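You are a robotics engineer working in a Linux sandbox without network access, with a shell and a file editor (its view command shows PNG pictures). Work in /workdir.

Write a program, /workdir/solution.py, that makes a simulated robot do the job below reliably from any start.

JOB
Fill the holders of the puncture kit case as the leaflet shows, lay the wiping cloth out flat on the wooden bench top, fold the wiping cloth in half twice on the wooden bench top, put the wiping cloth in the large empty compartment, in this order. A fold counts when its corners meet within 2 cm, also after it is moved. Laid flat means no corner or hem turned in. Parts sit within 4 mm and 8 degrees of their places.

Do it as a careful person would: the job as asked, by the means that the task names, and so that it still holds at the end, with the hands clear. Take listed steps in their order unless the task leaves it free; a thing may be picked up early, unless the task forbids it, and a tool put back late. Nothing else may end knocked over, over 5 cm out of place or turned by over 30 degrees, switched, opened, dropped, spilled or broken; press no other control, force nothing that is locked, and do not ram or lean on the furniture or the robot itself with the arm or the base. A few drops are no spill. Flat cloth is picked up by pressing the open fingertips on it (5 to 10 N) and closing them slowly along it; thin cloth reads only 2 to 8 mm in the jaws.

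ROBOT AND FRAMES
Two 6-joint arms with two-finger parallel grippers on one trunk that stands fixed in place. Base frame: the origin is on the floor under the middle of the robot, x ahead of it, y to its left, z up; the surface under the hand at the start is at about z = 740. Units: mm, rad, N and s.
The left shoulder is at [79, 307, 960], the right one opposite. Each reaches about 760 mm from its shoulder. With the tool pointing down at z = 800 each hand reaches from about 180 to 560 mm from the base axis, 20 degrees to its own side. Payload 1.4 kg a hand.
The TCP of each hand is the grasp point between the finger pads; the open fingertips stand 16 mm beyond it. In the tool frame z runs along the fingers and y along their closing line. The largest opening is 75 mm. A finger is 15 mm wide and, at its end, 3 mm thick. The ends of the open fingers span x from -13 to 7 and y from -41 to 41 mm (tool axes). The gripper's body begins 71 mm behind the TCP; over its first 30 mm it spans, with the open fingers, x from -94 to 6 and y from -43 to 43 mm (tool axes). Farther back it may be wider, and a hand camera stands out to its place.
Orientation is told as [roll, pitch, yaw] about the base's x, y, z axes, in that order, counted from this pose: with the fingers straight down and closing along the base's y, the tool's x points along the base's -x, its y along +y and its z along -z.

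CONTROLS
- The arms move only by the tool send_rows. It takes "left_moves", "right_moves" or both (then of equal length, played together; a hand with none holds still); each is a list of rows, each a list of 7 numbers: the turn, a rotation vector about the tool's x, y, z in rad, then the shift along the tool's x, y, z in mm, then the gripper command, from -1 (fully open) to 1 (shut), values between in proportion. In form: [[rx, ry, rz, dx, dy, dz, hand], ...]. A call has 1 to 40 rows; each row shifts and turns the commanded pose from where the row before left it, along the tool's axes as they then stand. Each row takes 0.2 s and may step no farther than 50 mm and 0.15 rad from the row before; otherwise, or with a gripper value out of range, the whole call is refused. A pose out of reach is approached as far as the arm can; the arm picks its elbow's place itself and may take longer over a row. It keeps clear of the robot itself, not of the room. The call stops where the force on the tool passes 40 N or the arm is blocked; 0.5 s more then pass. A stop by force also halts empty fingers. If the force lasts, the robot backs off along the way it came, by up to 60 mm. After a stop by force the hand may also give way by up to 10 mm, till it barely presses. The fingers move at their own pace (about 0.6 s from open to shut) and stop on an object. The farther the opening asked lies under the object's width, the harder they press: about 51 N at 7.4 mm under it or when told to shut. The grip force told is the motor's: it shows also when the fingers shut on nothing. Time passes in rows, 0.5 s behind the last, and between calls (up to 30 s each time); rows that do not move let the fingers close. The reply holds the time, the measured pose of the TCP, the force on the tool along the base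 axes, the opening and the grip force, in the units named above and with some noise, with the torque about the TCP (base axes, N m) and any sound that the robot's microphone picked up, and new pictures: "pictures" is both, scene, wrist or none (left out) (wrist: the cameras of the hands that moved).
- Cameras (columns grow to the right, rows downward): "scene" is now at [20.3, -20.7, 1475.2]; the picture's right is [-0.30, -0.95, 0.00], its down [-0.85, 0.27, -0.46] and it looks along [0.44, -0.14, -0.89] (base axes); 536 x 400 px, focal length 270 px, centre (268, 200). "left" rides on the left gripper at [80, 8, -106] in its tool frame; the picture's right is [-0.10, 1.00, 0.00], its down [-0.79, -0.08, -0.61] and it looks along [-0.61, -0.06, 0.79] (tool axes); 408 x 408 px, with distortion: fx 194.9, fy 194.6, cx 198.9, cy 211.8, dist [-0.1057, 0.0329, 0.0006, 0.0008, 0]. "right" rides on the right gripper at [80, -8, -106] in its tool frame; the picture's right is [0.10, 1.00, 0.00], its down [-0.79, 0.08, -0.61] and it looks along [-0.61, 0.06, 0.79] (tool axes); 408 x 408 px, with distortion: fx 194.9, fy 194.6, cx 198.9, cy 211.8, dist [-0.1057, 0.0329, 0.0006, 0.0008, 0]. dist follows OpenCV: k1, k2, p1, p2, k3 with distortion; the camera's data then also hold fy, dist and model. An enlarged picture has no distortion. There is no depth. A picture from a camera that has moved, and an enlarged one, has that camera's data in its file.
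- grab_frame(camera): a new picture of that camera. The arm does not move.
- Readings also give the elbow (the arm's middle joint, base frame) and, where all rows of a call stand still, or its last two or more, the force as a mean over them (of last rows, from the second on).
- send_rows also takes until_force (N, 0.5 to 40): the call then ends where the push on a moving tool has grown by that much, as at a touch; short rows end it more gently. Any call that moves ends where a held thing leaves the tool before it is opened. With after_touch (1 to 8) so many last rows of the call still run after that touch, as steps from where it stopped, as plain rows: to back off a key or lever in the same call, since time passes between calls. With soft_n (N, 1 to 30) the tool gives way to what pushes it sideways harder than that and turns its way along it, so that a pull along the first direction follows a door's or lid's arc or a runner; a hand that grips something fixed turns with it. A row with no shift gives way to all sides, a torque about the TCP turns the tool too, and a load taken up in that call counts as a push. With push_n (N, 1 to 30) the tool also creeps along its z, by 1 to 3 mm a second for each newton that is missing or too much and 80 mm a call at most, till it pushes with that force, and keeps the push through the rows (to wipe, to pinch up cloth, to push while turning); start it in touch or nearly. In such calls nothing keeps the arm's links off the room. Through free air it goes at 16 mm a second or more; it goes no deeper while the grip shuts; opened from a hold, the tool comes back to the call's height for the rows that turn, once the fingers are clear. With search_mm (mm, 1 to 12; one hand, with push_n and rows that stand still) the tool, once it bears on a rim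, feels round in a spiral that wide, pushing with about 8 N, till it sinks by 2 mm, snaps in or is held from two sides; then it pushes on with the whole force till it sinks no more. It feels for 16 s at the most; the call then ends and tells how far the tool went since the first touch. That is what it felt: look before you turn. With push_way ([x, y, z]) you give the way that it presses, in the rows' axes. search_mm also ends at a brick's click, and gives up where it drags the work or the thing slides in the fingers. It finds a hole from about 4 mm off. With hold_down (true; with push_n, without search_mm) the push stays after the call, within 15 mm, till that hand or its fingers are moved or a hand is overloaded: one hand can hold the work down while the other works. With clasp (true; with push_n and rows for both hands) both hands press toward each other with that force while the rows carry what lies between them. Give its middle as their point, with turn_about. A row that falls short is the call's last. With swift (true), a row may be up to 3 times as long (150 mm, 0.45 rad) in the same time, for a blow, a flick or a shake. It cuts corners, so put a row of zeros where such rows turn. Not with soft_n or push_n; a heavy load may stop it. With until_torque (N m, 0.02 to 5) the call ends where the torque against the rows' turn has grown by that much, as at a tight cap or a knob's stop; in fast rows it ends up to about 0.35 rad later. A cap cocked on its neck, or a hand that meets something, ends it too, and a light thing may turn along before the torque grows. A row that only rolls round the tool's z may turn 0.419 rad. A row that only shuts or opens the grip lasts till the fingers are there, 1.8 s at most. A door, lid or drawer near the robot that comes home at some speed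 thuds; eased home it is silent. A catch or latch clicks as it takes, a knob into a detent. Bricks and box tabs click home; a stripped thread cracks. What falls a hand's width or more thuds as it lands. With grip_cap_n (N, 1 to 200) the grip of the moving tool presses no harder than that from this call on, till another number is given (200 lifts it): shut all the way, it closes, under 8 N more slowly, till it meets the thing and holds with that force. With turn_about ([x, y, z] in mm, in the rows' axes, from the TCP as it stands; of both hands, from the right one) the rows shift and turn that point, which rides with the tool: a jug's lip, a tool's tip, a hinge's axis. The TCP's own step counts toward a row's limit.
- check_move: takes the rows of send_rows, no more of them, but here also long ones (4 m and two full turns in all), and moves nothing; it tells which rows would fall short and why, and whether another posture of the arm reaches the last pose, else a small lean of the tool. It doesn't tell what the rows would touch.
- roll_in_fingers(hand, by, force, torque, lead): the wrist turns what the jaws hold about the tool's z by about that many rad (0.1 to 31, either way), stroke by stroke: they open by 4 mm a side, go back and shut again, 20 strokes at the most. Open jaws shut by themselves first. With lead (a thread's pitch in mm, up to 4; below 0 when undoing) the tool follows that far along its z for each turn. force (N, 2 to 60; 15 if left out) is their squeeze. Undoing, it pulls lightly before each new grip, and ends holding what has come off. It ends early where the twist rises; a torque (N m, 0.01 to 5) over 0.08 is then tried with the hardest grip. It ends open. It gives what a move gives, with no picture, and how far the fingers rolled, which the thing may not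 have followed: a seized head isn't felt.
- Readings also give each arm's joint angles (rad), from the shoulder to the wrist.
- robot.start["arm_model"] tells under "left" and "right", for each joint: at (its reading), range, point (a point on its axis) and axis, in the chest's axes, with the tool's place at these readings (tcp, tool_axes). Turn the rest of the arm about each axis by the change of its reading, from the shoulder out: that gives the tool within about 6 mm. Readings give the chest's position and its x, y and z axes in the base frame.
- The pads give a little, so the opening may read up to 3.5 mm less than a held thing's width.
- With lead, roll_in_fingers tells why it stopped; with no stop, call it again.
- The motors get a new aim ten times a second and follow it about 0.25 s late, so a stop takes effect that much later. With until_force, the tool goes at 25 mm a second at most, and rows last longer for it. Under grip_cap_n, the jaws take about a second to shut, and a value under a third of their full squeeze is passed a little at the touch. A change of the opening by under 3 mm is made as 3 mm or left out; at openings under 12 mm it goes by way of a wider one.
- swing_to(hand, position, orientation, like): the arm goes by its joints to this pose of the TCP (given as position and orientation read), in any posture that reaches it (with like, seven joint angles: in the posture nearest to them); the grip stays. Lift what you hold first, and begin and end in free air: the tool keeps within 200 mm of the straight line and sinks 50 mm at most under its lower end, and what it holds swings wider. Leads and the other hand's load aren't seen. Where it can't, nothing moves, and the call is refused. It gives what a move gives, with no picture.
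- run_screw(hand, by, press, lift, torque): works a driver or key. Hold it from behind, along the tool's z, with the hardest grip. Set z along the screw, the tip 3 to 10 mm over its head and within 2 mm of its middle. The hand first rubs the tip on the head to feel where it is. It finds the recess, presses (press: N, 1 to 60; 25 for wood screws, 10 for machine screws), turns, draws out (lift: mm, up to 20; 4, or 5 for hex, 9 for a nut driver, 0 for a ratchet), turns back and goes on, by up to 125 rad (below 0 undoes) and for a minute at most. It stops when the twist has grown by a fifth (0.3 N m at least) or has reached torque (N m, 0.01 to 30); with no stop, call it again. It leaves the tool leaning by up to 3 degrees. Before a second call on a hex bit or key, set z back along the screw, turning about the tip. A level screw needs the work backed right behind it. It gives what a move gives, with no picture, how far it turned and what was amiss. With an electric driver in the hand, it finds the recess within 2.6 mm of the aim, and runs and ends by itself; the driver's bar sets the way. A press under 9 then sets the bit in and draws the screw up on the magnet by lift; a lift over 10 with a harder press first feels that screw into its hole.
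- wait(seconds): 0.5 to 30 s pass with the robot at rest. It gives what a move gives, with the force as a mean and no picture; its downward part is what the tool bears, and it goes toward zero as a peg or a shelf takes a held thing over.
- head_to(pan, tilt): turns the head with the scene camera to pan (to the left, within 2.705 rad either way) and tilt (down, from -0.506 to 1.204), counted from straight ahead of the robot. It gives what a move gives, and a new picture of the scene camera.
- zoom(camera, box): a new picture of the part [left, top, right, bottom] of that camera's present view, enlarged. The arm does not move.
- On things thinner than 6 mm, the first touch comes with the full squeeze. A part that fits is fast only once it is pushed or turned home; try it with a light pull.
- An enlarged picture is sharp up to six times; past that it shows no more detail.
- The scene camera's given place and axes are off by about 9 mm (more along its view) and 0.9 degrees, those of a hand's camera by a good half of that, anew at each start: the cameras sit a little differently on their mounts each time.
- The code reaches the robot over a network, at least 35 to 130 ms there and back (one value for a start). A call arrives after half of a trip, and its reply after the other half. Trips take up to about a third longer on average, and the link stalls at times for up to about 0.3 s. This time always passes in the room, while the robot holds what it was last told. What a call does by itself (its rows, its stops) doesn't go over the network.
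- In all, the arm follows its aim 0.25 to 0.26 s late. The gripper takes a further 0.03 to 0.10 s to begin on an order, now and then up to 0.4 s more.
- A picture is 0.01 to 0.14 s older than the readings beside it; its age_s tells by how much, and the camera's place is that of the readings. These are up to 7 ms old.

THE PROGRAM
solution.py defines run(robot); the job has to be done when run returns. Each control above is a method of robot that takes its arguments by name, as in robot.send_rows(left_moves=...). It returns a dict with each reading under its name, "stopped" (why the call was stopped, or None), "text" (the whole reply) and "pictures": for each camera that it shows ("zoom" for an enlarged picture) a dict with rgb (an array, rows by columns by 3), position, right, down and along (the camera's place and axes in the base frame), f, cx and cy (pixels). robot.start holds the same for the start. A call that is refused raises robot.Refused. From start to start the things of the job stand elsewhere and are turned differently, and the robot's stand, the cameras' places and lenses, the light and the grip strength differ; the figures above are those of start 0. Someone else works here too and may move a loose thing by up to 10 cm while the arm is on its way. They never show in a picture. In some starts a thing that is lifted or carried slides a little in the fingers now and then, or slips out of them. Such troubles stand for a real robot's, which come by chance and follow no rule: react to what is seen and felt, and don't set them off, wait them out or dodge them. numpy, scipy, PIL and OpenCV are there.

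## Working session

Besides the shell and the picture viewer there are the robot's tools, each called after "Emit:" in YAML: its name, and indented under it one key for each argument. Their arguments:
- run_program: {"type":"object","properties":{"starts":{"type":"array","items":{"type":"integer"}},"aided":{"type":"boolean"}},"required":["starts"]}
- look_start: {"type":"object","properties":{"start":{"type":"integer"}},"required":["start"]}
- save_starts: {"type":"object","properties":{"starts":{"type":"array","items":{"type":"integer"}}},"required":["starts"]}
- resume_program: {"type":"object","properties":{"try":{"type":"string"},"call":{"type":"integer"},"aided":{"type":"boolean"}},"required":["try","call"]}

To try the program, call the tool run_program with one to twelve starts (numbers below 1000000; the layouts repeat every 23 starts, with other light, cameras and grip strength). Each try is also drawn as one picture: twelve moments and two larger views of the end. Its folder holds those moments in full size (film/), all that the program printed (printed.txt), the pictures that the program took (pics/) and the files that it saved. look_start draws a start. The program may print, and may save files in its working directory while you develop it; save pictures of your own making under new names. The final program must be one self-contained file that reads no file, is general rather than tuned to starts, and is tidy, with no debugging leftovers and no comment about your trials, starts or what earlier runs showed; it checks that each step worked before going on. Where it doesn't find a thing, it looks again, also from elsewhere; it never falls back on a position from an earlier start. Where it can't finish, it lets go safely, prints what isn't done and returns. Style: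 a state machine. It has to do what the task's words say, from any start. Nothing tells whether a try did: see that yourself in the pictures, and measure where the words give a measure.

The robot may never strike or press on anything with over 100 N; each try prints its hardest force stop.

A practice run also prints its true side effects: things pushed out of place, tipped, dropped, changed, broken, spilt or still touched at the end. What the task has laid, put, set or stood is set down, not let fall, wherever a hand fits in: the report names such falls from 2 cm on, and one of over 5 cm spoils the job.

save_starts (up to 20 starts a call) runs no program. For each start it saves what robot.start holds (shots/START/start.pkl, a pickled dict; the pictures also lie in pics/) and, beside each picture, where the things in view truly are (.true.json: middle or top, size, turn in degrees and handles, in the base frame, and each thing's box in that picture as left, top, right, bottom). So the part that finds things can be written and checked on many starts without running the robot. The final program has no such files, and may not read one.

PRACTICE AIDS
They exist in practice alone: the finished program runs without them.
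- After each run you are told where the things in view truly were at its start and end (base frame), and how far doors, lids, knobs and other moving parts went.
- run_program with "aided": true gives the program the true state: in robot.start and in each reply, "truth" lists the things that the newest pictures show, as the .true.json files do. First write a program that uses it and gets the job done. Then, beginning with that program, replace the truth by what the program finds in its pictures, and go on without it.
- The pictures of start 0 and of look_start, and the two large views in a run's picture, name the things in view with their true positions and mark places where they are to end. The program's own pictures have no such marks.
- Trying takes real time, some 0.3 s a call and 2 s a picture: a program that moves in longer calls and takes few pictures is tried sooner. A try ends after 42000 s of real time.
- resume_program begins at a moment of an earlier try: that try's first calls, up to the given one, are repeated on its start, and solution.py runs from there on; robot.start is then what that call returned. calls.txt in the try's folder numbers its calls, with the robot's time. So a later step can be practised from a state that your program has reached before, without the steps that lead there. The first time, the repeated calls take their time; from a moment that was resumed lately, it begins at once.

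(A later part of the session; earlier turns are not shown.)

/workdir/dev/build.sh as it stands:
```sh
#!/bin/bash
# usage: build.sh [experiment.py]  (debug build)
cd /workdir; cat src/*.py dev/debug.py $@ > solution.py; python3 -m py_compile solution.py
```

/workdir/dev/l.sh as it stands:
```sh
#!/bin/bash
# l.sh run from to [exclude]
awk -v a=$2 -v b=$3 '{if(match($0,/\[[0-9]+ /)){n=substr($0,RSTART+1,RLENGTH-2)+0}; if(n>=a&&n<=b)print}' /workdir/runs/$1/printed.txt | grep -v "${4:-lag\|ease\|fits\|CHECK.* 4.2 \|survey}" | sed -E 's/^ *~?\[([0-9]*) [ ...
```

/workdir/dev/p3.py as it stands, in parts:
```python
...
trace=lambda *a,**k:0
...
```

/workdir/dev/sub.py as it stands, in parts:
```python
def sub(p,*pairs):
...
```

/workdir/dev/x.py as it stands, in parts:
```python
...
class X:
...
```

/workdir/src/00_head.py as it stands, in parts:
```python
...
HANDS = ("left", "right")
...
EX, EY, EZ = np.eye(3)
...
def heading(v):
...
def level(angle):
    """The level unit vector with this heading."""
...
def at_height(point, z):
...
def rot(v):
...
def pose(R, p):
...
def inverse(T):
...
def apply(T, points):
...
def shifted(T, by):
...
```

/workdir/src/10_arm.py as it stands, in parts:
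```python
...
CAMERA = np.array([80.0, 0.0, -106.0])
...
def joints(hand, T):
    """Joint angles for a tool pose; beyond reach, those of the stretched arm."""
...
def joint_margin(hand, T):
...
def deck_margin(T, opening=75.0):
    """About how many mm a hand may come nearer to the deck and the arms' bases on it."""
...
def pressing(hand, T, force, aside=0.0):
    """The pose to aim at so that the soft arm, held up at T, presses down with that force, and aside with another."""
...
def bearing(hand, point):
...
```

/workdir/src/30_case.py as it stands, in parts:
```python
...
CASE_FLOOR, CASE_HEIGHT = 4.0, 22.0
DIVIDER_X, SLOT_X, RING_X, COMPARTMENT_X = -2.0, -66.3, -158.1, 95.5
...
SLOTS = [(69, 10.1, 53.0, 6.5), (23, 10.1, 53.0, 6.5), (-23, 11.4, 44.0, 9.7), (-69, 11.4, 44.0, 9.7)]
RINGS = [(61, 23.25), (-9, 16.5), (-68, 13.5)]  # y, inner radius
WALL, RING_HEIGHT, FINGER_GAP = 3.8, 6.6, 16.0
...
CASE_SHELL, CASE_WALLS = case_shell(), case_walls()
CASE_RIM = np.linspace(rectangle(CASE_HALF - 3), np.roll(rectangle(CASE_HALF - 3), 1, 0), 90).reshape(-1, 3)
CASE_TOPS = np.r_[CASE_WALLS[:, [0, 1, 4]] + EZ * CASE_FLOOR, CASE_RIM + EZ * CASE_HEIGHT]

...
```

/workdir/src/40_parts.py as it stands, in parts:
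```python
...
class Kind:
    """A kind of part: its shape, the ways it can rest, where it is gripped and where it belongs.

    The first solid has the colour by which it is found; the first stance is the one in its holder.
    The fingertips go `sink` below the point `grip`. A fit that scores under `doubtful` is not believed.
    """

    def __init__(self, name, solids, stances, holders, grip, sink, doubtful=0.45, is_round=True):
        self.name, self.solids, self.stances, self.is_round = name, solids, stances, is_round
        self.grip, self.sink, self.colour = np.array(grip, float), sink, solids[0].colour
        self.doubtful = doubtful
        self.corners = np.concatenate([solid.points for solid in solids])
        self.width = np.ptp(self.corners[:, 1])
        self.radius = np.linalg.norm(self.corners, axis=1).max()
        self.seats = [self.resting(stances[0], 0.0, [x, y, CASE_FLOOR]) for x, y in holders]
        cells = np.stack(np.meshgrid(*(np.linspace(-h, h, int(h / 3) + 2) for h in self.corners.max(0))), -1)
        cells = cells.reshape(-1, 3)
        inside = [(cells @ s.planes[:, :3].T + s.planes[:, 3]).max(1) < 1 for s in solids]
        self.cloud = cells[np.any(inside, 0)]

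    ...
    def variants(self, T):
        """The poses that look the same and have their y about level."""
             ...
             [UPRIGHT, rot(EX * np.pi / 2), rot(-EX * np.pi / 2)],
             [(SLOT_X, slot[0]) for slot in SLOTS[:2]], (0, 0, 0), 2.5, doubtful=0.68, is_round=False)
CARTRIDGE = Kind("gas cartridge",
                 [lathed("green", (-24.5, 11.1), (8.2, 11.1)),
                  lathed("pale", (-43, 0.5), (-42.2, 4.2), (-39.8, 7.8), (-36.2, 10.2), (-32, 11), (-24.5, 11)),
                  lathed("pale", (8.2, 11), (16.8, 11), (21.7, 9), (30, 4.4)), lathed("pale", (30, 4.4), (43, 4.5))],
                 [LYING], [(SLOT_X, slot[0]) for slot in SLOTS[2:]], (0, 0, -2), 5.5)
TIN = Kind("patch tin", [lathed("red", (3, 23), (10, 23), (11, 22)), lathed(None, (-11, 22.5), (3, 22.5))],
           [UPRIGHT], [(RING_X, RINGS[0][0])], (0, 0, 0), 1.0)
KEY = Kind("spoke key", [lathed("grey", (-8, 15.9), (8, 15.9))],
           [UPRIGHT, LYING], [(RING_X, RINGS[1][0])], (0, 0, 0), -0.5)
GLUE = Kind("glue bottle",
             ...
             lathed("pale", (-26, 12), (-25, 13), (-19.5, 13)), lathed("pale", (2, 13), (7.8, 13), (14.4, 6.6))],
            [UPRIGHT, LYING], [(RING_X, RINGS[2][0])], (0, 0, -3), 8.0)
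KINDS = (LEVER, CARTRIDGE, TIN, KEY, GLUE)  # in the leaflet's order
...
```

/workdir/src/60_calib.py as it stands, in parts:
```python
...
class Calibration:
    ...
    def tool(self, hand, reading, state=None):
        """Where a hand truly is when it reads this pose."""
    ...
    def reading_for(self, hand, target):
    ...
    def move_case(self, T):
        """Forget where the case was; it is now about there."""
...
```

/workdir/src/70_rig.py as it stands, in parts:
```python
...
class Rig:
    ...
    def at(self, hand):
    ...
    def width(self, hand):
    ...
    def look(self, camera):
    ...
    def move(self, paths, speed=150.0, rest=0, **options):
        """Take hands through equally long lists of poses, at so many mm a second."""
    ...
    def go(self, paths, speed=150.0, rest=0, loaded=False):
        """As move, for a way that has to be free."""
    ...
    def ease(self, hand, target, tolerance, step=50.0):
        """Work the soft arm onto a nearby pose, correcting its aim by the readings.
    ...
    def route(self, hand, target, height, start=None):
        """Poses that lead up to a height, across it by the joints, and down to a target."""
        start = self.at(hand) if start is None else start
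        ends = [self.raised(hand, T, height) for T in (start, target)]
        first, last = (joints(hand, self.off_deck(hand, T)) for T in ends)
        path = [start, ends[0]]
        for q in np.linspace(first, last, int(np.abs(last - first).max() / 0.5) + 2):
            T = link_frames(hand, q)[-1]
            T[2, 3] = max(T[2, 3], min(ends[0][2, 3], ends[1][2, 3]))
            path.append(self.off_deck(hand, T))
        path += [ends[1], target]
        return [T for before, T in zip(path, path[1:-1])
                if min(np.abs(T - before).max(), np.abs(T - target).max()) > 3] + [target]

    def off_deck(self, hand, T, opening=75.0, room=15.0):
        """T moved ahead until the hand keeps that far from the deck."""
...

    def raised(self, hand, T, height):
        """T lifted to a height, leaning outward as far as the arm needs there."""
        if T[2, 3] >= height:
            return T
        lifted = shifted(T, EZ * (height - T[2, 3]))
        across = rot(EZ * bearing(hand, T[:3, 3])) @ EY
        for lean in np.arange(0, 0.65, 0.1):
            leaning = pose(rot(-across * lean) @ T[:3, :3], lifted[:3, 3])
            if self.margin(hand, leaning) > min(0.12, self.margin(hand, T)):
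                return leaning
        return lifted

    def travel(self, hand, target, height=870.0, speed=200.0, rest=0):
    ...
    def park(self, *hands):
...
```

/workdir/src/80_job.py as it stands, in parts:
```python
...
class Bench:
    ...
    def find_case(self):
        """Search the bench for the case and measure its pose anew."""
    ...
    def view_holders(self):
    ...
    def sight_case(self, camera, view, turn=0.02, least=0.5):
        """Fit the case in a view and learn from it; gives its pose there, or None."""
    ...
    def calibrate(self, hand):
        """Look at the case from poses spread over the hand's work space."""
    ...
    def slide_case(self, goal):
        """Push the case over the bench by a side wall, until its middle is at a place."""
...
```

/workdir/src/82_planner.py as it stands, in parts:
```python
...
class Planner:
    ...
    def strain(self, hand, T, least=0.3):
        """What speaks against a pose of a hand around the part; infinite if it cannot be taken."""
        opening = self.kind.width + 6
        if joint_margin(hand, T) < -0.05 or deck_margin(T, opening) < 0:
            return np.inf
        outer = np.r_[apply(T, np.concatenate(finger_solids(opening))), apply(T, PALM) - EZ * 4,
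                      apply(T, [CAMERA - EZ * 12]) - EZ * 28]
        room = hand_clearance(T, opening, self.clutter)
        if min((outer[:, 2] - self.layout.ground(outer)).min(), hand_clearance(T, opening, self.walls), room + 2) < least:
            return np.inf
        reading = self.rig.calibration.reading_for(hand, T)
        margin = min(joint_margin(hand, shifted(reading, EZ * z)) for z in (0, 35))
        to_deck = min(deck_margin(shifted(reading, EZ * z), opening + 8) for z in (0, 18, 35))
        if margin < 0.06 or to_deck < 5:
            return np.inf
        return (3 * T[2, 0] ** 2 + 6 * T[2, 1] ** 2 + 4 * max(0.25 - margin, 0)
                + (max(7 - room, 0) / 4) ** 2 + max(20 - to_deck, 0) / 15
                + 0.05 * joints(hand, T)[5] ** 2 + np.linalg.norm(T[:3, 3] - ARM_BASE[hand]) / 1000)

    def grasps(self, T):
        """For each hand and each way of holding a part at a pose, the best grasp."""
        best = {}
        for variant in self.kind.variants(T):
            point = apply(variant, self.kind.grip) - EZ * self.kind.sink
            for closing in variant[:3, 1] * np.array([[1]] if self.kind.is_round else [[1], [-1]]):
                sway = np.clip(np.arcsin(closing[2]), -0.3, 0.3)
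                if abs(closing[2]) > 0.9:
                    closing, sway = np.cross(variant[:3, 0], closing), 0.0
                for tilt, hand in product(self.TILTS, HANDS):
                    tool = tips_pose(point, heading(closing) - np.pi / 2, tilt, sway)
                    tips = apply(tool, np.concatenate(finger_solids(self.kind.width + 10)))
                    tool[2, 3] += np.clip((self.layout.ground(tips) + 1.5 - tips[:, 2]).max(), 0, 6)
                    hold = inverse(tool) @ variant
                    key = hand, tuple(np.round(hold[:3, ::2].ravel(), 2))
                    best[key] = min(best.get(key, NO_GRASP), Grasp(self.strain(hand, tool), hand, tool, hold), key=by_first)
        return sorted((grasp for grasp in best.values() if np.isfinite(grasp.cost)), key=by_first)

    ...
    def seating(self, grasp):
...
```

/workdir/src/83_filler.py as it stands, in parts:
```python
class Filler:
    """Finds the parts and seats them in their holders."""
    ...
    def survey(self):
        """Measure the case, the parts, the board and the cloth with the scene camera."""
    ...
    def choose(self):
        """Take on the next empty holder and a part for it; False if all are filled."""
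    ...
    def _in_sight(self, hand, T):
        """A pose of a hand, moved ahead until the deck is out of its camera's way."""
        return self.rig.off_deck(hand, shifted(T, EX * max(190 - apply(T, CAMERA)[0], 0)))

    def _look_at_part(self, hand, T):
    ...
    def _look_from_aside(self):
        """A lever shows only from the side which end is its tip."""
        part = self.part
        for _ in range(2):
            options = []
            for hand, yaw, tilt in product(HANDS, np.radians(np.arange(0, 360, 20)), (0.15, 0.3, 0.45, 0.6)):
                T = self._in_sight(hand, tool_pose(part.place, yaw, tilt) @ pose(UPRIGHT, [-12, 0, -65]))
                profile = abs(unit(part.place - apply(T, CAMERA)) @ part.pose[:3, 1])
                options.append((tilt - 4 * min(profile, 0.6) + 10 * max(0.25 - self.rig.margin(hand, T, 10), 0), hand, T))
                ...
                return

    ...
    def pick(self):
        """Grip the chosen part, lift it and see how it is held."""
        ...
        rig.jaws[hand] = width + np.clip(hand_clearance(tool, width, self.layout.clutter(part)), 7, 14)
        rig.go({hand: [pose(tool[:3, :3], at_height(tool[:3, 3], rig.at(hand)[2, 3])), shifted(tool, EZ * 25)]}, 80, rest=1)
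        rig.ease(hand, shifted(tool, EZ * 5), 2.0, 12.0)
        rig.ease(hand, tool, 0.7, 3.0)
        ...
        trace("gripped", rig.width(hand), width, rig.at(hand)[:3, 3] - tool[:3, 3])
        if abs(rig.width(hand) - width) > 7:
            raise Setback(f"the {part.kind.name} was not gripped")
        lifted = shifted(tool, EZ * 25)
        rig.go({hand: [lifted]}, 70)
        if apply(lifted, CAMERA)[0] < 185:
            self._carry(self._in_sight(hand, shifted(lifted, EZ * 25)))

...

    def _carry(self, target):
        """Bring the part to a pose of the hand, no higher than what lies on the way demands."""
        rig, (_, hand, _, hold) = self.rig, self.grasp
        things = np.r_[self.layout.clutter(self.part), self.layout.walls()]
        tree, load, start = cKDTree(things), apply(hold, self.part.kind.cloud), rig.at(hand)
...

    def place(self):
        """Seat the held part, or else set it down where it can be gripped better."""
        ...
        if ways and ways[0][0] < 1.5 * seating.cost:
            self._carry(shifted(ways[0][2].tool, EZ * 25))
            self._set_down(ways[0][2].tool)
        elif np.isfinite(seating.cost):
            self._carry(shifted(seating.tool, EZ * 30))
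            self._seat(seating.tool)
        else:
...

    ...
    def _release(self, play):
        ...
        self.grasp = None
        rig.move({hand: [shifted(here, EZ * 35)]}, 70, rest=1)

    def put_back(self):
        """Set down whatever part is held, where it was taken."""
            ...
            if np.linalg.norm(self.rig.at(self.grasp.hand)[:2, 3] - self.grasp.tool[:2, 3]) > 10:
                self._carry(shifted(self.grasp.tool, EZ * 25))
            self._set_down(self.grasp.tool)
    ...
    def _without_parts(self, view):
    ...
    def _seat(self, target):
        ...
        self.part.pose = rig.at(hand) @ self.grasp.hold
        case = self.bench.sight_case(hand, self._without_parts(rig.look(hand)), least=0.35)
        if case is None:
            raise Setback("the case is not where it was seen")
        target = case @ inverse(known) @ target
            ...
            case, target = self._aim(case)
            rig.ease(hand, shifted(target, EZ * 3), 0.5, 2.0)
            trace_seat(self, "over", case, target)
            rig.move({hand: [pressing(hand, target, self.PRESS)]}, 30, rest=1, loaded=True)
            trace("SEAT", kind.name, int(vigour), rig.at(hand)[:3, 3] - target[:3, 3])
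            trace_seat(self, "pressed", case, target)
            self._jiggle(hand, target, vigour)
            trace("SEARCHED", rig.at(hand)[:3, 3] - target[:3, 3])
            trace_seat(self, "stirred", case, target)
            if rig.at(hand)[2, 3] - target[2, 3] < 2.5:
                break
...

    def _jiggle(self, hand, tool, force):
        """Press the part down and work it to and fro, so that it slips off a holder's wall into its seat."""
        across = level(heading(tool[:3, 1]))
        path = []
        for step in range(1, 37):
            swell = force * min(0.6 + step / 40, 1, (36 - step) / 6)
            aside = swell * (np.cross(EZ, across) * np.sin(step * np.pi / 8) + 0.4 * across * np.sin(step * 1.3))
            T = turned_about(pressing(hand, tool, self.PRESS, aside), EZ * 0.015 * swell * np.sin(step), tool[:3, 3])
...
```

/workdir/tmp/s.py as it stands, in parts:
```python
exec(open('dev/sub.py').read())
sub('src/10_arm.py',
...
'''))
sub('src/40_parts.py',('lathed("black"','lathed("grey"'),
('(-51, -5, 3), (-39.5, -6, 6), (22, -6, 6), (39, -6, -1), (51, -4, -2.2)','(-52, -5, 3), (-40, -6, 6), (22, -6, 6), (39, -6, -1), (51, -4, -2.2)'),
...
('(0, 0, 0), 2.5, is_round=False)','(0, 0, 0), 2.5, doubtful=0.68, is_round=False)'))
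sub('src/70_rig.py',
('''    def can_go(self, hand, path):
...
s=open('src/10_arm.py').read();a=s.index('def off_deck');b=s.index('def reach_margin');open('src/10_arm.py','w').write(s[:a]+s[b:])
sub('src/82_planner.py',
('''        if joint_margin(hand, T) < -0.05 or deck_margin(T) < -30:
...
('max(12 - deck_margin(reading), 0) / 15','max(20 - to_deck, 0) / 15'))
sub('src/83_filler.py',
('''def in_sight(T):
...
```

```bash
cd /workdir && cat > tmp/ed.py <<'E'
exec(open('dev/sub.py').read())
sub('src/70_rig.py',
('''    def raised(self, hand, T, height):
        """T lifted to a height, leaning outward as far as the arm needs there."""
        if T[2, 3] >= height:
            return T
        lifted = shifted(T, EZ * (height - T[2, 3]))
        across = rot(EZ * bearing(hand, T[:3, 3])) @ EY
        for lean in np.arange(0, 0.65, 0.1):
            leaning = pose(rot(-across * lean) @ T[:3, :3], lifted[:3, 3])
            if self.margin(hand, leaning) > min(0.12, self.margin(hand, T)):
                return leaning
        return lifted
''','''    def above(self, hand, T, rise):
        """The pose so many mm over T, or a little ahead of that where the deck is in the way."""
        return self.off_deck(hand, shifted(T, EZ * rise), max(self.jaws[hand], self.width(hand)), 5.0)

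    def leaned(self, hand, T, margin=0.12):
        """T leaning outward as far as the arm's joints need for that margin."""
        across = rot(EZ * bearing(hand, T[:3, 3])) @ EY
        for lean in np.arange(0, 0.65, 0.1):
            leaning = pose(rot(-across * lean) @ T[:3, :3], T[:3, 3])
            if joint_margin(hand, self.calibration.reading_for(hand, leaning)) > margin:
                return leaning
        return T

    def raised(self, hand, T, height):
        """T lifted to a height, as the arm can take it there."""
        if T[2, 3] >= height:
            return T
        margin = min(0.12, joint_margin(hand, self.calibration.reading_for(hand, T)))
        return self.above(hand, self.leaned(hand, self.above(hand, T, height - T[2, 3]), margin), 0.0)
'''),
('first, last = (joints(hand, self.off_deck(hand, T)) for T in ends)','first, last = (joints(hand, self.leaned(hand, self.off_deck(hand, T), 0.05)) for T in ends)'),
('            path.append(self.off_deck(hand, T))','            path.append(self.leaned(hand, self.off_deck(hand, T), 0.03))'))
sub('src/30_case.py',
('''CASE_TOPS = np.r_[CASE_WALLS[:, [0, 1, 4]] + EZ * CASE_FLOOR, CASE_RIM + EZ * CASE_HEIGHT]''',
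'''GAP_POSTS = [[SLOT_X + end * FINGER_GAP, y + side * (width + d), height] for y, width, _, height in SLOTS
             for end, side, d in product((-1, 1), (-1, 1), (0, WALL))]
CASE_TOPS = np.r_[np.r_[CASE_WALLS[:, [0, 1, 4]], GAP_POSTS] + EZ * CASE_FLOOR, CASE_RIM + EZ * CASE_HEIGHT]'''))
sub('src/40_parts.py',
('The fingertips go `sink` below the point `grip`. A fit that scores under `doubtful` is not believed.',
 'The fingertips go `sink` below the first free one of the points `grips`.\n    A fit that scores under `doubtful` is not believed.'),
('holders, grip, sink,','holders, grips, sink,'),('self.grip, self.sink, self.colour = np.array(grip, float)','self.grips, self.sink, self.colour = np.array(grips, float)'),
('SLOTS[:2]], (0, 0, 0), 2.5, doubtful','SLOTS[:2]], np.outer((0, -7, 7), EX), 2.5,\n             doubtful'),
('SLOTS[2:]], (0, 0, -2), 5.5','SLOTS[2:]], np.outer((-2, -8, 5), EZ), 5.5'),
('(0, 0, 0), 1.0)','[(0, 0, 0)], 1.0)'),('(0, 0, 0), -0.5)','[(0, 0, 0)], -0.5)'),('(0, 0, -3), 8.0)','[(0, 0, -3)], 8.0)'))
sub('src/82_planner.py',
('to_deck = min(deck_margin(shifted(reading, EZ * z), opening + 8) for z in (0, 18, 35))','to_deck = deck_margin(shifted(reading, EZ * 6), opening + 8)'),
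('''    def grasps(self, T):
        """For each hand and each way of holding a part at a pose, the best grasp."""
        best = {}
        for variant in self.kind.variants(T):
            point = apply(variant, self.kind.grip) - EZ * self.kind.sink
''','''    def grasps(self, T):
        return next(filter(None, (self._grasps_at(T, grip) for grip in self.kind.grips)), [])

    def _grasps_at(self, T, grip):
        """For each hand and each way of holding a part at a pose, the best grasp."""
        best = {}
        for variant in self.kind.variants(T):
            point = apply(variant, grip) - EZ * self.kind.sink
'''))
sub('src/83_filler.py',
('''        return self.rig.off_deck(hand, shifted(T, EX * max(190 - apply(T, CAMERA)[0], 0)))
''','''        for _ in range(2):
            T = self.rig.leaned(hand, self.rig.off_deck(hand, shifted(T, EX * max(190 - apply(T, CAMERA)[0], 0))), 0.05)
        return T
'''),
('''        rig.go({hand: [pose(tool[:3, :3], at_height(tool[:3, 3], rig.at(hand)[2, 3])), shifted(tool, EZ * 25)]}, 80, rest=1)
''','''        rig.go({hand: [rig.raised(hand, tool, rig.at(hand)[2, 3])]}, 80, rest=1)
        rig.go({hand: [rig.above(hand, tool, 25)]}, 80, rest=1)
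'''),
('if abs(rig.width(hand) - width) > 7:','if not min(width, part.kind.width) - 6 < rig.width(hand) < width + 3.5:'),
('lifted = shifted(tool, EZ * 25)','lifted = rig.above(hand, tool, 25)'),
('self._carry(shifted(ways[0][2].tool, EZ * 25))','self._carry(ways[0][2].tool, 25)'),
('self._carry(shifted(seating.tool, EZ * 30))','self._carry(seating.tool, 30)'),
('self._carry(shifted(self.grasp.tool, EZ * 25))','self._carry(self.grasp.tool, 25)'),
('self._carry(self._in_sight(hand, shifted(lifted, EZ * 25)))','self._carry(self._in_sight(hand, shifted(lifted, EZ * 25)), 0)'),
('''    def _carry(self, target):
        """Bring the part to a pose of the hand, no higher than what lies on the way demands."""
        rig, (_, hand, _, hold) = self.rig, self.grasp
''','''    def _carry(self, tool, rise):
        """Bring the part so many mm over a pose of the hand, no higher than what lies on the way demands."""
        rig, (_, hand, _, hold) = self.rig, self.grasp
        target = rig.above(hand, tool, rise)
'''),
('rig.move({hand: [shifted(here, EZ * 35)]}, 70, rest=1)','rig.move({hand: [rig.above(hand, here, rise) for rise in (15, 35)]}, 70, rest=1)'),
('''        case = self.bench.sight_case(hand, self._without_parts(rig.look(hand)), least=0.35)
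        if case is None:
''','''        view = self._without_parts(rig.look(hand))
        case = self.bench.sight_case(hand, view, least=0.35)
        if case is None:
            rig.calibration.move_case(known)
            case = self.bench.sight_case(hand, view, 0.06)
        if case is None or np.linalg.norm((case @ inverse(known) @ target - target)[:3, 3]) > 25:
'''),
('''            rig.ease(hand, shifted(target, EZ * 3), 0.5, 2.0)
''','''            entry = shifted(target, -2 * (kind is CARTRIDGE) * case[:3, 0])  # a round end finds its own way in
            rig.ease(hand, shifted(entry, EZ * 3), 0.5, 2.0)
'''),
('rig.move({hand: [pressing(hand, target, self.PRESS)]}, 30','rig.move({hand: [pressing(hand, entry, self.PRESS)]}, 30'),
('self._jiggle(hand, target, vigour)','self._jiggle(hand, entry, vigour, -case[:3, 0])'),
('if rig.at(hand)[2, 3] - target[2, 3] < 2.5:','''off = rig.at(hand)[:3, 3] - target[:3, 3]
            if off[2] < 2.5 and np.linalg.norm(off[:2]) < 3.8:'''),
('def _jiggle(self, hand, tool, force):','def _jiggle(self, hand, tool, force, rearward):'),
('''        across = level(heading(tool[:3, 1]))
        path = []''','''        across = level(heading(tool[:3, 1]))
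        along = np.cross(EZ, across) * np.sign(np.cross(EZ, across) @ rearward)
        path = []'''),
('swell * (np.cross(EZ, across) * np.sin','swell * (along * np.sin'))
E
python3 tmp/ed.py; grep -n "\.grip\b" src/*.py dev/p3.py; cat dev/f.py; cat > dev/e9.py <<'E'
def main(robot):
    x=X(robot);rig,b,cal=x.rig,x.b,x.cal
    rig.park(*HANDS);b.find_case()
    b.sight_case('scene',b.view_holders())
    for h in HANDS: b.calibrate(h);rig.park(h)
    f=Filler(rig,b);bad=0
    for k in range(22):
        try:
            lack=265-apply(cal.case(),[[RING_X,y,0] for y,_ in RINGS])[:,0].min()
            if lack>35: b.slide_case(cal.case()[:3,3]+EX*lack)
            f.survey()
            if not f.choose(): trace('DONE');break
            f.pick();f.place()
        except Setback as e:
            trace('SETBACK',e);f.put_back();bad+=1
            if bad>5: break
E
dev/build.sh dev/x.py dev/e9.py; time python3 dev/p3.py 44 25 33 2>&1 | tail -30
```

```text
src/40_parts.py:225:        for middle in [s.middle for s in kind.solids if s.colour == kind.colour] if kind.is_round else [kind.grip]:
import sys,re,os
for d in sys.argv[1:]:
    out=[];cur='';last={}
    for l in open(d+'/printed.txt'):
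        m=re.match(r'\[(\d+) (\d+)s\] (\w+) ?(.*)',l)
        if l.startswith('CRASH'): out.append(l[:400])
        if not m: continue
        n,t,k,r=m.groups()
        if k in('SEAT','SEARCHED'): cur+=('>' if k=='SEARCHED' else ' ')+'%.0f'%float(r.replace(']',' ').split()[-1])
        elif k=='CHECK':
            w=r.split();tr=r[r.index('(['):] if '([' in r else '';tr=re.sub(r'[\[\](),]','',tr).split()
            if w[1]=='cartridge': tr=tr[:3]+tr[4:]
            elif w[1]!='lever': tr=tr[:4]
            s='%s %s'%(w[1][:3],'unseen' if w[3]=='unseen' else '%.1f %.1f %.1f'%tuple(map(float,w[3:6])))+' T'+','.join(tr)
            if cur: out.append(n+' '+s+cur);cur=''
            elif w[3]=='unseen' or max(map(float,w[4:6]))>float(os.environ.get('L',3.4)): out.append(n+' scene '+s)
        elif k in('SETBACK','DONE'): out.append(n+' '+k+' '+r.strip()[:90]+(t+'s' if k=='DONE' else ''))
        elif k=='NOTE' and 'first touch' not in r: out.append(n+' NOTE '+r[10:120])
    print('==',d[5:],' | '.join(out))
21 l2.3/-0.0 r1.0/-0.0 r1.0/-0.0 r0.9/-0.0 r2.0/-0.2 r1.2/-0.2 r1.0/-0.1 2s
2 l1.1/-0.0 l1.1/-0.0 l1.1/-0.0 r1.0/-0.0 l1.1/-0.1 l1.2/-0.1 r1.1/-0.1 2s
10 l4.4/-0.0D r2.0/-0.1 r1.9/-0.1 r2.3/-0.2 r1.2/-0.1 r1.2/-0.0 r1.7/-0.1 2s
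real	0m6.348s
user	0m6.479s
sys	0m0.064s
```

```bash
cd /workdir && sed -i 's/else \[kind.grip\]:/else kind.grips[:1]:/' src/40_parts.py && dev/build.sh dev/x.py dev/e9.py
```

```text
(no output)
```

Emit:
run_program:
  starts: [1,2,6,10,20,21]
  aided: true

```text
start 1: the program ran to its end; ended at 716 s after 497 calls; force stops 0; side effects: none; picture: runs/034_start1/film.png
truly, at the start (base frame, mm): puncture kit case middle [389.0, -122.0, 751.0], turned 118.0 degrees; tyre lever middle [337.0, 268.0, 755.0], turned -74.0 degrees; tyre lever middle [330.0, 153.0, 755.0], turned -90.0 degrees; gas cartridge middle [330.0, 197.0, 760.0], turned -90.0 degrees; gas cartridge middle [330.0, 107.0, 760.0], turned -90.0 degrees; patch tin middle [200.0, 114.0, 760.0], turned -90.0 degrees; spoke key middle [200.0, 184.0, 757.0], turned -90.0 degrees; glue bottle middle [225.0, 242.0, 775.0], turned -52.0 degrees; wiping cloth middle [610.0, 237.0, 761.0], its own corners [[646.0, 266.0, 741.0], [678.0, 196.0, 741.0], [530.0, 184.0, 741.0], [574.0, 355.0, 741.0]], 32% lying open; wooden bench top top [540.0, -250.0, 740.0], turned -90.0 degrees; large empty compartment top [304.0, -167.0, 744.0], turned 118.0 degrees; puncture parts board middle [270.0, 175.0, 746.0], turned -90.0 degrees
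truly, at the end (base frame, mm): puncture kit case middle [390.0, -122.0, 751.0], turned 118.0 degrees; tyre lever middle [482.0, -153.0, 750.0], turned 118.0 degrees; tyre lever middle [459.0, -111.0, 750.0], turned 118.0 degrees; gas cartridge middle [416.0, -31.0, 755.0], turned 118.0 degrees; gas cartridge middle [436.0, -71.0, 755.0], turned 117.0 degrees; patch tin middle [559.0, -102.0, 755.0], turned -142.0 degrees; spoke key middle [525.0, -42.0, 752.0], turned -144.0 degrees; glue bottle middle [498.0, 11.0, 770.0], turned -174.0 degrees; wiping cloth middle [610.0, 237.0, 761.0], its own corners [[646.0, 266.0, 741.0], [678.0, 196.0, 741.0], [530.0, 184.0, 741.0], [574.0, 355.0, 741.0]], 32% lying open; wooden bench top top [540.0, -250.0, 740.0], turned -90.0 degrees; large empty compartment top [305.0, -166.0, 744.0], turned 118.0 degrees; puncture parts board middle [270.0, 175.0, 746.0], turned -90.0 degrees

start 2: the program ran to its end; ended at 669 s after 460 calls; force stops 0; side effects: none; picture: runs/034_start2/film.png
truly, at the start (base frame, mm): puncture kit case middle [339.0, -52.0, 751.0], turned -91.0 degrees; tyre lever middle [395.0, 105.0, 755.0], turned -90.0 degrees; tyre lever middle [330.0, 153.0, 755.0], turned -90.0 degrees; gas cartridge middle [330.0, 197.0, 760.0], turned -90.0 degrees; gas cartridge middle [284.0, 100.0, 760.0], turned -61.0 degrees; patch tin middle [349.0, 258.0, 760.0], turned -45.0 degrees; spoke key middle [248.0, 238.0, 757.0], turned 10.0 degrees; glue bottle middle [182.0, 129.0, 775.0], turned -170.0 degrees; wiping cloth middle [555.0, 296.0, 757.0], its own corners [[578.0, 324.0, 744.0], [626.0, 273.0, 741.0], [494.0, 244.0, 741.0], [462.0, 387.0, 739.0]], 27% lying open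; wooden bench top top [540.0, -250.0, 740.0], turned -90.0 degrees; large empty compartment top [435.0, -54.0, 744.0], turned -91.0 degrees; puncture parts board middle [270.0, 175.0, 746.0], turned -90.0 degrees
truly, at the end (base frame, mm): puncture kit case middle [403.0, -51.0, 751.0], turned -86.0 degrees; tyre lever middle [336.0, -32.0, 750.0], turned -86.0 degrees; tyre lever middle [332.0, 13.0, 750.0], turned -86.0 degrees; gas cartridge middle [339.0, -78.0, 755.0], turned -86.0 degrees; gas cartridge middle [341.0, -124.0, 755.0], turned -86.0 degrees; patch tin middle [242.0, -1.0, 755.0], turned -88.0 degrees; spoke key middle [246.0, -71.0, 752.0], turned -33.0 degrees; glue bottle middle [250.0, -129.0, 770.0], turned -173.0 degrees; wiping cloth middle [555.0, 296.0, 757.0], its own corners [[578.0, 324.0, 744.0], [626.0, 273.0, 741.0], [494.0, 244.0, 741.0], [462.0, 387.0, 739.0]], 27% lying open; wooden bench top top [540.0, -250.0, 740.0], turned -90.0 degrees; large empty compartment top [498.0, -45.0, 744.0], turned -86.0 degrees; puncture parts board middle [270.0, 175.0, 746.0], turned -90.0 degrees

start 6: the program ran to its end; ended at 757 s after 522 calls; force stops 0; side effects: none; picture: runs/034_start6/film.png
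truly, at the start (base frame, mm): puncture kit case middle [453.0, -196.0, 751.0], turned -105.0 degrees; tyre lever middle [475.0, 170.0, 754.0], turned -110.0 degrees; tyre lever middle [439.0, 48.0, 755.0], turned -89.0 degrees; gas cartridge middle [438.0, 92.0, 760.0], turned -89.0 degrees; gas cartridge middle [484.0, -6.0, 760.0], turned -105.0 degrees; patch tin middle [310.0, 6.0, 760.0], turned -89.0 degrees; spoke key middle [308.0, 76.0, 757.0], turned -89.0 degrees; glue bottle middle [342.0, 152.0, 775.0], turned -35.0 degrees; wiping cloth middle [689.0, 132.0, 756.0], its own corners [[745.0, 161.0, 741.0], [758.0, 89.0, 741.0], [627.0, 53.0, 743.0], [675.0, 258.0, 741.0]], 32% lying open; large empty compartment top [546.0, -220.0, 744.0], turned -105.0 degrees; torch middle [489.0, 644.0, 970.0], turned 1.0 degrees; puncture parts board middle [378.0, 69.0, 746.0], turned -89.0 degrees
truly, at the end (base frame, mm): puncture kit case middle [453.0, -196.0, 751.0], turned -105.0 degrees; tyre lever middle [407.0, -113.0, 750.0], turned -106.0 degrees; tyre lever middle [395.0, -157.0, 750.0], turned -105.0 degrees; gas cartridge middle [371.0, -246.0, 755.0], turned -104.0 degrees; gas cartridge middle [383.0, -201.0, 755.0], turned -105.0 degrees; patch tin middle [317.0, -96.0, 755.0], turned -101.0 degrees; spoke key middle [299.0, -164.0, 752.0], turned -124.0 degrees; glue bottle middle [282.0, -221.0, 770.0], turned 164.0 degrees; wiping cloth middle [689.0, 132.0, 756.0], its own corners [[745.0, 161.0, 741.0], [758.0, 89.0, 741.0], [627.0, 53.0, 743.0], [675.0, 258.0, 741.0]], 32% lying open; wooden bench top top [640.0, -350.0, 740.0], turned -90.0 degrees; large empty compartment top [546.0, -220.0, 744.0], turned -105.0 degrees

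start 10: the program ran to its end; ended at 683 s after 467 calls; force stops 0; side effects: none; picture: runs/034_start10/film.png
truly, at the start (base frame, mm): puncture kit case middle [348.0, -202.0, 751.0], turned 79.0 degrees; tyre lever middle [309.0, 177.0, 754.0], turned -63.0 degrees; tyre lever middle [321.0, 52.0, 755.0], turned -96.0 degrees; gas cartridge middle [326.0, 95.0, 760.0], turned -96.0 degrees; gas cartridge middle [316.0, 6.0, 760.0], turned -96.0 degrees; patch tin middle [188.0, 27.0, 760.0], turned -96.0 degrees; spoke key middle [212.0, 110.0, 757.0], turned 169.0 degrees; glue bottle middle [182.0, 177.0, 775.0], turned 125.0 degrees; wiping cloth middle [583.0, 184.0, 760.0], its own corners [[623.0, 199.0, 741.0], [648.0, 104.0, 741.0], [474.0, 149.0, 743.0], [558.0, 297.0, 716.0]], 27% lying open; wooden bench top top [540.0, -350.0, 740.0], turned -90.0 degrees; large empty compartment top [254.0, -184.0, 744.0], turned 79.0 degrees; puncture parts board middle [264.0, 80.0, 746.0], turned -96.0 degrees
truly, at the end (base frame, mm): puncture kit case middle [348.0, -203.0, 751.0], turned 79.0 degrees; tyre lever middle [399.0, -284.0, 750.0], turned 78.0 degrees; tyre lever middle [408.0, -238.0, 750.0], turned 78.0 degrees; gas cartridge middle [416.0, -193.0, 755.0], turned 79.0 degrees; gas cartridge middle [427.0, -148.0, 755.0], turned 79.0 degrees; patch tin middle [490.0, -293.0, 755.0], turned -92.0 degrees; spoke key middle [504.0, -226.0, 752.0], turned 108.0 degrees; glue bottle middle [516.0, -168.0, 770.0], turned -157.0 degrees; wiping cloth middle [583.0, 184.0, 760.0], its own corners [[623.0, 199.0, 741.0], [648.0, 104.0, 741.0], [474.0, 149.0, 743.0], [558.0, 297.0, 716.0]], 27% lying open; wooden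 bench top top [540.0, -350.0, 740.0], turned -90.0 degrees; large empty compartment top [254.0, -184.0, 744.0], turned 79.0 degrees; torch middle [389.0, 644.0, 970.0], turned 1.0 degrees; puncture parts board middle [264.0, 80.0, 746.0], turned -96.0 degrees

start 20: the program ran to its end; ended at 737 s after 524 calls; force stops 0; side effects: none; picture: runs/034_start20/film.png
truly, at the start (base frame, mm): puncture kit case middle [338.0, -192.0, 751.0], turned -77.0 degrees; tyre lever middle [321.0, 177.0, 754.0], turned 158.0 degrees; tyre lever middle [251.0, 43.0, 755.0], turned -3.0 degrees; gas cartridge middle [320.0, 98.0, 760.0], turned -88.0 degrees; gas cartridge middle [358.0, 24.0, 760.0], turned 68.0 degrees; patch tin middle [193.0, 10.0, 760.0], turned -88.0 degrees; spoke key middle [245.0, 138.0, 757.0], turned -81.0 degrees; glue bottle middle [196.0, 158.0, 775.0], turned 34.0 degrees; wiping cloth middle [505.0, 158.0, 756.0], its own corners [[556.0, 178.0, 741.0], [587.0, 119.0, 741.0], [395.0, 121.0, 742.0], [466.0, 283.0, 741.0]], 30% lying open; wooden bench top top [540.0, -350.0, 740.0], turned -90.0 degrees; large empty compartment top [431.0, -170.0, 744.0], turned -77.0 degrees; puncture parts board middle [260.0, 74.0, 746.0], turned -88.0 degrees
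truly, at the end (base frame, mm): puncture kit case middle [417.0, -194.0, 751.0], turned -75.0 degrees; tyre lever middle [349.0, -189.0, 750.0], turned -76.0 degrees; tyre lever middle [337.0, -143.0, 750.0], turned -76.0 degrees; gas cartridge middle [358.0, -234.0, 755.0], turned -76.0 degrees; gas cartridge middle [370.0, -278.0, 755.0], turned -75.0 degrees; patch tin middle [250.0, -176.0, 755.0], turned -63.0 degrees; spoke key middle [266.0, -244.0, 752.0], turned -102.0 degrees; glue bottle middle [281.0, -301.0, 770.0], turned 42.0 degrees; wiping cloth middle [505.0, 158.0, 756.0], its own corners [[556.0, 178.0, 741.0], [587.0, 119.0, 741.0], [395.0, 121.0, 742.0], [466.0, 283.0, 741.0]], 30% lying open; wooden bench top top [540.0, -350.0, 740.0], turned -90.0 degrees; large empty compartment top [510.0, -170.0, 744.0], turned -75.0 degrees; torch middle [389.0, 644.0, 970.0], turned 1.0 degrees

start 21: the program ran to its end; ended at 467 s after 302 calls; force stops 0; side effects: none; picture: runs/034_start21/film.png
truly, at the start (base frame, mm): puncture kit case middle [356.0, -215.0, 751.0], turned -87.0 degrees; tyre lever middle [309.0, 179.0, 754.0], turned 17.0 degrees; tyre lever middle [309.0, 54.0, 755.0], turned -95.0 degrees; gas cartridge middle [313.0, 97.0, 760.0], turned -95.0 degrees; gas cartridge middle [338.0, 3.0, 760.0], turned -101.0 degrees; patch tin middle [177.0, 26.0, 760.0], turned -95.0 degrees; spoke key middle [198.0, 103.0, 757.0], turned 41.0 degrees; glue bottle middle [225.0, 152.0, 775.0], turned -173.0 degrees; wiping cloth middle [576.0, 206.0, 759.0], its own corners [[622.0, 229.0, 741.0], [639.0, 157.0, 741.0], [488.0, 156.0, 744.0], [541.0, 276.0, 692.0]], 26% lying open; wooden bench top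 top [540.0, -350.0, 740.0], turned -90.0 degrees; large empty compartment top [452.0, -210.0, 744.0], turned -87.0 degrees; puncture parts board middle [251.0, 80.0, 746.0], turned -95.0 degrees
truly, at the end (base frame, mm): puncture kit case middle [413.0, -213.0, 751.0], turned -87.0 degrees; tyre lever middle [346.0, -195.0, 750.0], turned -87.0 degrees; tyre lever middle [344.0, -149.0, 750.0], turned -86.0 degrees; gas cartridge middle [348.0, -241.0, 755.0], turned -86.0 degrees; patch tin middle [177.0, 26.0, 760.0], turned -95.0 degrees; spoke key middle [198.0, 103.0, 757.0], turned 41.0 degrees; glue bottle middle [225.0, 152.0, 775.0], turned -173.0 degrees; wiping cloth middle [576.0, 206.0, 759.0], its own corners [[622.0, 229.0, 741.0], [639.0, 157.0, 741.0], [488.0, 156.0, 744.0], [541.0, 276.0, 692.0]], 26% lying open; large empty compartment top [508.0, -207.0, 744.0], turned -87.0 degrees; puncture parts board middle [251.0, 81.0, 746.0], turned -95.0 degrees; torch middle [389.0, 644.0, 970.0], turned 1.0 degrees
```

```bash
cd /workdir && python3 dev/f.py runs/034*
```

```text
== 034_start1 137 lev 1.0 1.0 1.0 T-2,0,0,0,1 4>2 1>-2 | 210 lev 1.1 0.6 0.4 T0,0,0,0,0 -3>-2 | 252 car 0.4 0.7 2.1 T2,0,0,-1 -1>-2 | 301 car 0.6 0.9 0.2 T1,0,0,0 2>-1 | 346 tin 0.8 2.1 0.2 T-4,5,7,20 7>7 9>8 | 353 scene tin 0.6 7.4 5.3 T-4,5,7,20 | 392 tin 1.0 0.3 0.1 T-2,-2,0,0 -1>-1 | 444 key 0.5 1.0 1.2 T1,-1,0,0 -2>-3 | 490 bot 0.6 0.7 0.8 T0,1,0,0 -4>-4 | 497 DONE 715s
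== 034_start10 123 lev 1.0 0.6 0.4 T1,1,0,0,-1 -1>-1 | 170 lev 1.1 1.5 0.4 T1,0,0,0,-1 -1>-2 | 218 car 0.8 0.6 0.5 T1,0,0,0 1>-3 | 291 car 0.7 0.8 0.4 T-1,0,0,0 0>1 | 332 tin 1.0 1.6 0.1 T2,0,0,0 -0>-0 | 342 SETBACK the spoke key is not where it was seen | 409 key 0.5 1.8 0.6 T1,2,0,0 2>3 2>2 | 460 bot 0.6 2.9 1.2 T0,2,0,0 -4>-4 | 467 DONE 682s
== 034_start2 107 lev 1.0 1.2 2.0 T-1,0,3,6,-1 4>-0 | 153 lev 1.1 1.2 0.2 T1,1,0,0,0 -0>-0 | 205 car 0.6 0.9 2.2 T1,0,0,0 -1>-1 | 252 car 0.7 1.4 0.0 T-1,1,0,0 -2>-2 | 311 tin 0.9 1.1 0.3 T1,0,0,0 8>8 1>1 | 318 scene lev 1.0 2.8 4.3 T-6,0,3,6,-2 | 362 lev 1.1 1.0 0.3 T0,0,0,0,0 7>0 | 412 key 0.7 2.7 0.6 T0,0,0,0 -2>-2 | 453 bot 0.6 0.5 1.3 T0,1,0,0 -4>-4 | 460 DONE 669s
== 034_start20 108 lev 1.0 1.8 1.8 T-1,1,3,6,-1 5>1 | 181 lev 1.0 2.2 101.9 T3,-1,3,3,0 3>2 | 181 SETBACK the tyre lever does not sit in its holder | 222 lev 1.1 1.8 0.3 T1,0,0,0,-1 -0>-1 | 267 car 0.8 2.7 0.1 T-1,-1,0,-1 -2>-3 | 319 car 0.7 1.1 0.3 T-1,0,0,0 -2>-2 | 326 scene lev 1.1 3.5 1.9 T-3,0,3,6,-2 | 361 tin 1.0 1.9 0.9 T1,0,0,0 -1>-1 | 368 scene lev 1.1 4.4 2.2 T-5,0,3,6,-2 | 410 lev 1.0 1.6 0.5 T2,1,0,0,-1 -1>-1 | 461 key 0.6 2.6 2.2 T-1,0,0,0 2>-1 | 517 bot 0.6 1.4 0.3 T-1,0,0,0 -2>-3 | 524 DONE 737s
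== 034_start21 95 lev 1.0 1.4 1.0 T2,0,0,0,0 -0>-1 | 147 lev 1.0 1.0 0.6 T0,-2,0,0,0 -0>-1 | 193 car 0.8 2.0 0.4 T0,-2,0,1 -0>-1 | 240 car 0.7 0.5 0.9 T2,-1,0,0 -1>-1 | 255 NOTE {'right hand out of reach, approached as far as the arm can': "row 1 (row 1: the arm would meet the robot's bo | 256 NOTE {'right hand out of reach, approached as far as the arm can': "row 1 (row 1: the arm would meet the robot's bo | 257 SETBACK the patch tin was not gripped | 274 NOTE {'left hand out of reach, approached as far as the arm can': "row 1 (row 1: the arm would meet the robot's bod | 275 NOTE {'left hand out of reach, approached as far as the arm can': "row 1 (row 1: the arm would meet the robot's bod | 276 SETBACK the patch tin was not gripped | 294 NOTE {'right hand out of reach, approached as far as the arm can': "row 1 (row 1: the arm would meet the robot's bo | 295 NOTE {'right hand out of reach, approached as far as the arm can': "row 1 (row 1: the arm would meet the robot's bo | 296 SETBACK the patch tin was not gripped | 299 NOTE {'right hand out of reach, approached as far as the arm can': "row 1 (row 1: the arm would meet the robot's bo | 300 NOTE {'right hand out of reach, approached as far as the arm can': "row 1 (row 1: the arm would meet the robot's bo | 300 SETBACK a move was stopped: right hand out of reach, approached as far as the arm can: row 1 (row  | 301 NOTE {'right hand out of reach, approached as far as the arm can': "row 1 (row 1: the arm would meet the robot's bo | 301 SETBACK a move was stopped: right hand out of reach, approached as far as the arm can: row 1 (row  | 302 NOTE {'right hand out of reach, approached as far as the arm can': "row 1 (row 1: the arm would meet the robot's bo | 302 SETBACK a move was stopped: right hand out of reach, approached as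 far as the arm can: row 1 (row 
== 034_start6 99 lev 1.1 0.3 0.8 T0,-1,0,0,-1 -1>-2 | 166 lev 1.0 8.3 1.9 T8,0,4,4,0 6>5 5>5 | 166 SETBACK the tyre lever does not sit in its holder | 216 lev 1.1 0.5 0.3 T0,0,0,0,0 -0>-0 | 261 car 0.8 2.1 0.2 T0,-1,0,0 -1>-1 | 316 car 0.8 3.4 0.3 T-1,-1,0,0 0>-1 | 316 SETBACK the gas cartridge does not sit in its holder | 359 car 0.8 1.1 0.4 T0,-1,0,1 -1>-2 | 406 tin 1.0 0.9 0.8 T1,0,0,0 0>0 | 457 key 0.7 2.5 0.4 T1,0,0,0 7>1 | 515 bot 0.8 1.5 0.5 T-1,0,0,0 1>-3 | 522 DONE 757s
```

```bash
cd /workdir && dev/l.sh runs/034_start21 247 258 | cut -c1-220; dev/l.sh runs/034_start21 296 300 | cut -c1-260; cat dev/deck.py; for d in runs/03[034]_*; do grep -h "CHECK tyre lever 4.2" $d/printed.txt; done | awk '{print $8,$9,$10,$11,$12,$13,$14}' | sort -k2 -n | tail -14
```

```text
exec(open('/workdir/dev/lib.py').read())
import re
from scipy.optimize import least_squares
D=pickle.load(open(glob.glob('runs/032*/*deck.pkl')[0],'rb'));B=[];H=[];J=[];first=0
for h,jaw,A,t in D:
    m=re.search(r'\(row (\d+): the arm would meet',t)
    if not m: continue
    k=int(m.group(1))
    if k==1: first+=1;continue
    B.append(shifted(A[k-1],EX*1.5));H.append(SIDE[h]);J.append(jaw)
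B=np.array(B);H=np.array(H);J=np.array(J)
old=np.array([deck_margin(T) for T in B]);print(len(B),'first',first,'old',np.percentile(old,[0,5,25,50,75,95,100]))

F=np.array([[f[:3,3] for f in link_frames(h,joints(h,T))[3:5]] for T,h in zip(B,np.where(H>0,'left','right'))])

def sd(P,p):
    q=np.stack([P[...,0]-p[0],np.maximum(P[...,2]-p[1],p[2]-P[...,2])],-1);return np.linalg.norm(np.maximum(q,0),axis=-1)+np.minimum(q.max(-1),0)
t=np.linspace(0,1,7)[:,None,None]
def marg(p,full=False):
    C=p[3:].reshape(-1,7);S=(C[:,:3]*t+C[:,3:6]*(1-t));out=[]
    for sg in(-1,1):
        Q=np.tile(S[None],(len(B),1,1,1));Q[:,:,NF:,1]+=J[:,None,None]/2;Q[...,1]*=sg
        out.append(sd(np.einsum('nij,ntkj->ntki',B[:,:3,:3],Q)+B[:,None,None,:3,3],p).min(1)-np.abs(C[:,6]))
    d=np.c_[np.min(out,0),sd(F[:,0],p)-75]
    return d if full else d.min(1)
rng=np.random.default_rng(0)
for NF,C0 in ((2,[[-44,0,-166,-44,0,-80,55],[40,0,-120,80,0,-120,30],[-5,5,0,-40,15,-65,35]]),(2,[[-44,0,-166,-44,0,-80,55],[40,0,-120,80,0,-120,30],[0,5,10,0,15,-65,20],[-10,5,10,-80,15,-65,20]])):
    best=None
    for it in range(10):
        S=np.array(C0,float);S+=rng.normal(0,8,S.shape);p0=np.r_[160,860,rng.uniform(760,840),S.ravel()]
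        r=least_squares(lambda p:np.r_[marg(p),(p[1]-860)*.2,(p[0]-160)*.5,(p-p0)*.01],p0,loss='soft_l1',f_scale=2,max_nfev=50)
        if best is None or r.cost<best.cost: best=r
    print(int(best.cost),best.x.round().astype(int).tolist(),np.percentile(marg(best.x),[0,2,10,90,98,100]),np.bincount(marg(best.x,1).argmin(1)))
4.37 2.18 ([-5, 0, 3], 6, -2)
1.67 2.25 ([3, 0, 3], 3, 0)
1.66 2.26 ([3, 0, 3], 3, 0)
1.66 2.26 ([3, 0, 3], 3, 0)
1.67 2.26 ([3, 0, 3], 3, 0)
1.64 2.28 ([3, 0, 3], 3, 0)
1.59 2.29 ([3, 0, 3], 3, 0)
1.62 2.29 ([3, 0, 3], 3, 0)
1.63 2.29 ([3, 0, 3], 3, 0)
1.59 2.3 ([3, 0, 3], 3, 0)
2.02 2.55 ([-3, 1, 3], 6, -2)
1.6 2.57 ([-2, 1, 3], 6, -2)
2.49 2.61 ([-3, 1, 3], 6, -2)
2.83 4.3 ([-6, 0, 3], 6, -2)awk: fatal: cannot open file `/workdir/runs/runs/034_start21/printed.txt' for reading: No such file or directory
awk: fatal: cannot open file `/workdir/runs/runs/034_start21/printed.txt' for reading: No such file or directory
```

```bash
cd /workdir && dev/l.sh 034_start21 249 257 | cut -c1-220; dev/l.sh 034_start21 296 300 | cut -c1-260;  for d in runs/03[34]_*; do grep -h "CHECK tyre lever 4.2" $d/printed.txt; done | awk '{print ($12=="0],"?"ok":"bad"),int($9*5)/5}' | sort | uniq -c | tr '\n' ';'; sed -n '250,258p' runs/034_start21/calls.txt | cut -c1-200
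```

```text
252 look patch tin 0.8 [2.2 -0.5 2.3] [-0. -0. 0.] 0.0
252 GRASP patch tin right 2.4 yaw 0.0 tilt -0.3 sway 0.0
255 NOTE send_rows {'right hand out of reach approached as far as the arm can': "row 1 (row 1: the arm would meet the robot's body
256 NOTE send_rows {'right hand out of reach approached as far as the arm can': "row 1 (row 1: the arm would meet the robot's body
257 gripped 0.3 46.0 [2.2 -0.2 26.9]
257 SETBACK the patch tin was not gripped
296 gripped 0.8 46.0 [3.3 0.4 24.6]
296 SETBACK the patch tin was not gripped
299 NOTE send_rows {'right hand out of reach approached as far as the arm can': "row 1 (row 1: the arm would meet the robot's body
300 NOTE send_rows {'right hand out of reach approached as far as the arm can': "row 1 (row 1: the arm would meet the robot's body
300 SETBACK a move was stopped: right hand out of reach approached as far as the arm can: row 1 (row 1: the arm would meet the rob
      5 bad 1.6;      1 bad 1.8;      2 bad 2;      2 bad 2.4;      1 bad 2.6;      1 bad 4.2;     79 ok 0.4;     46 ok 0.6;     45 ok 0.8;     10 ok 1;      1 ok 1.2;      1 ok 1.4;250 371.1 s send_rows
251 375.0 s send_rows
252 375.1 s zoom
253 377.2 s send_rows
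254 378.3 s send_rows
255 379.1 s send_rows
256 380.0 s send_rows
257 383.4 s send_rows
258 384.3 s send_rows
```

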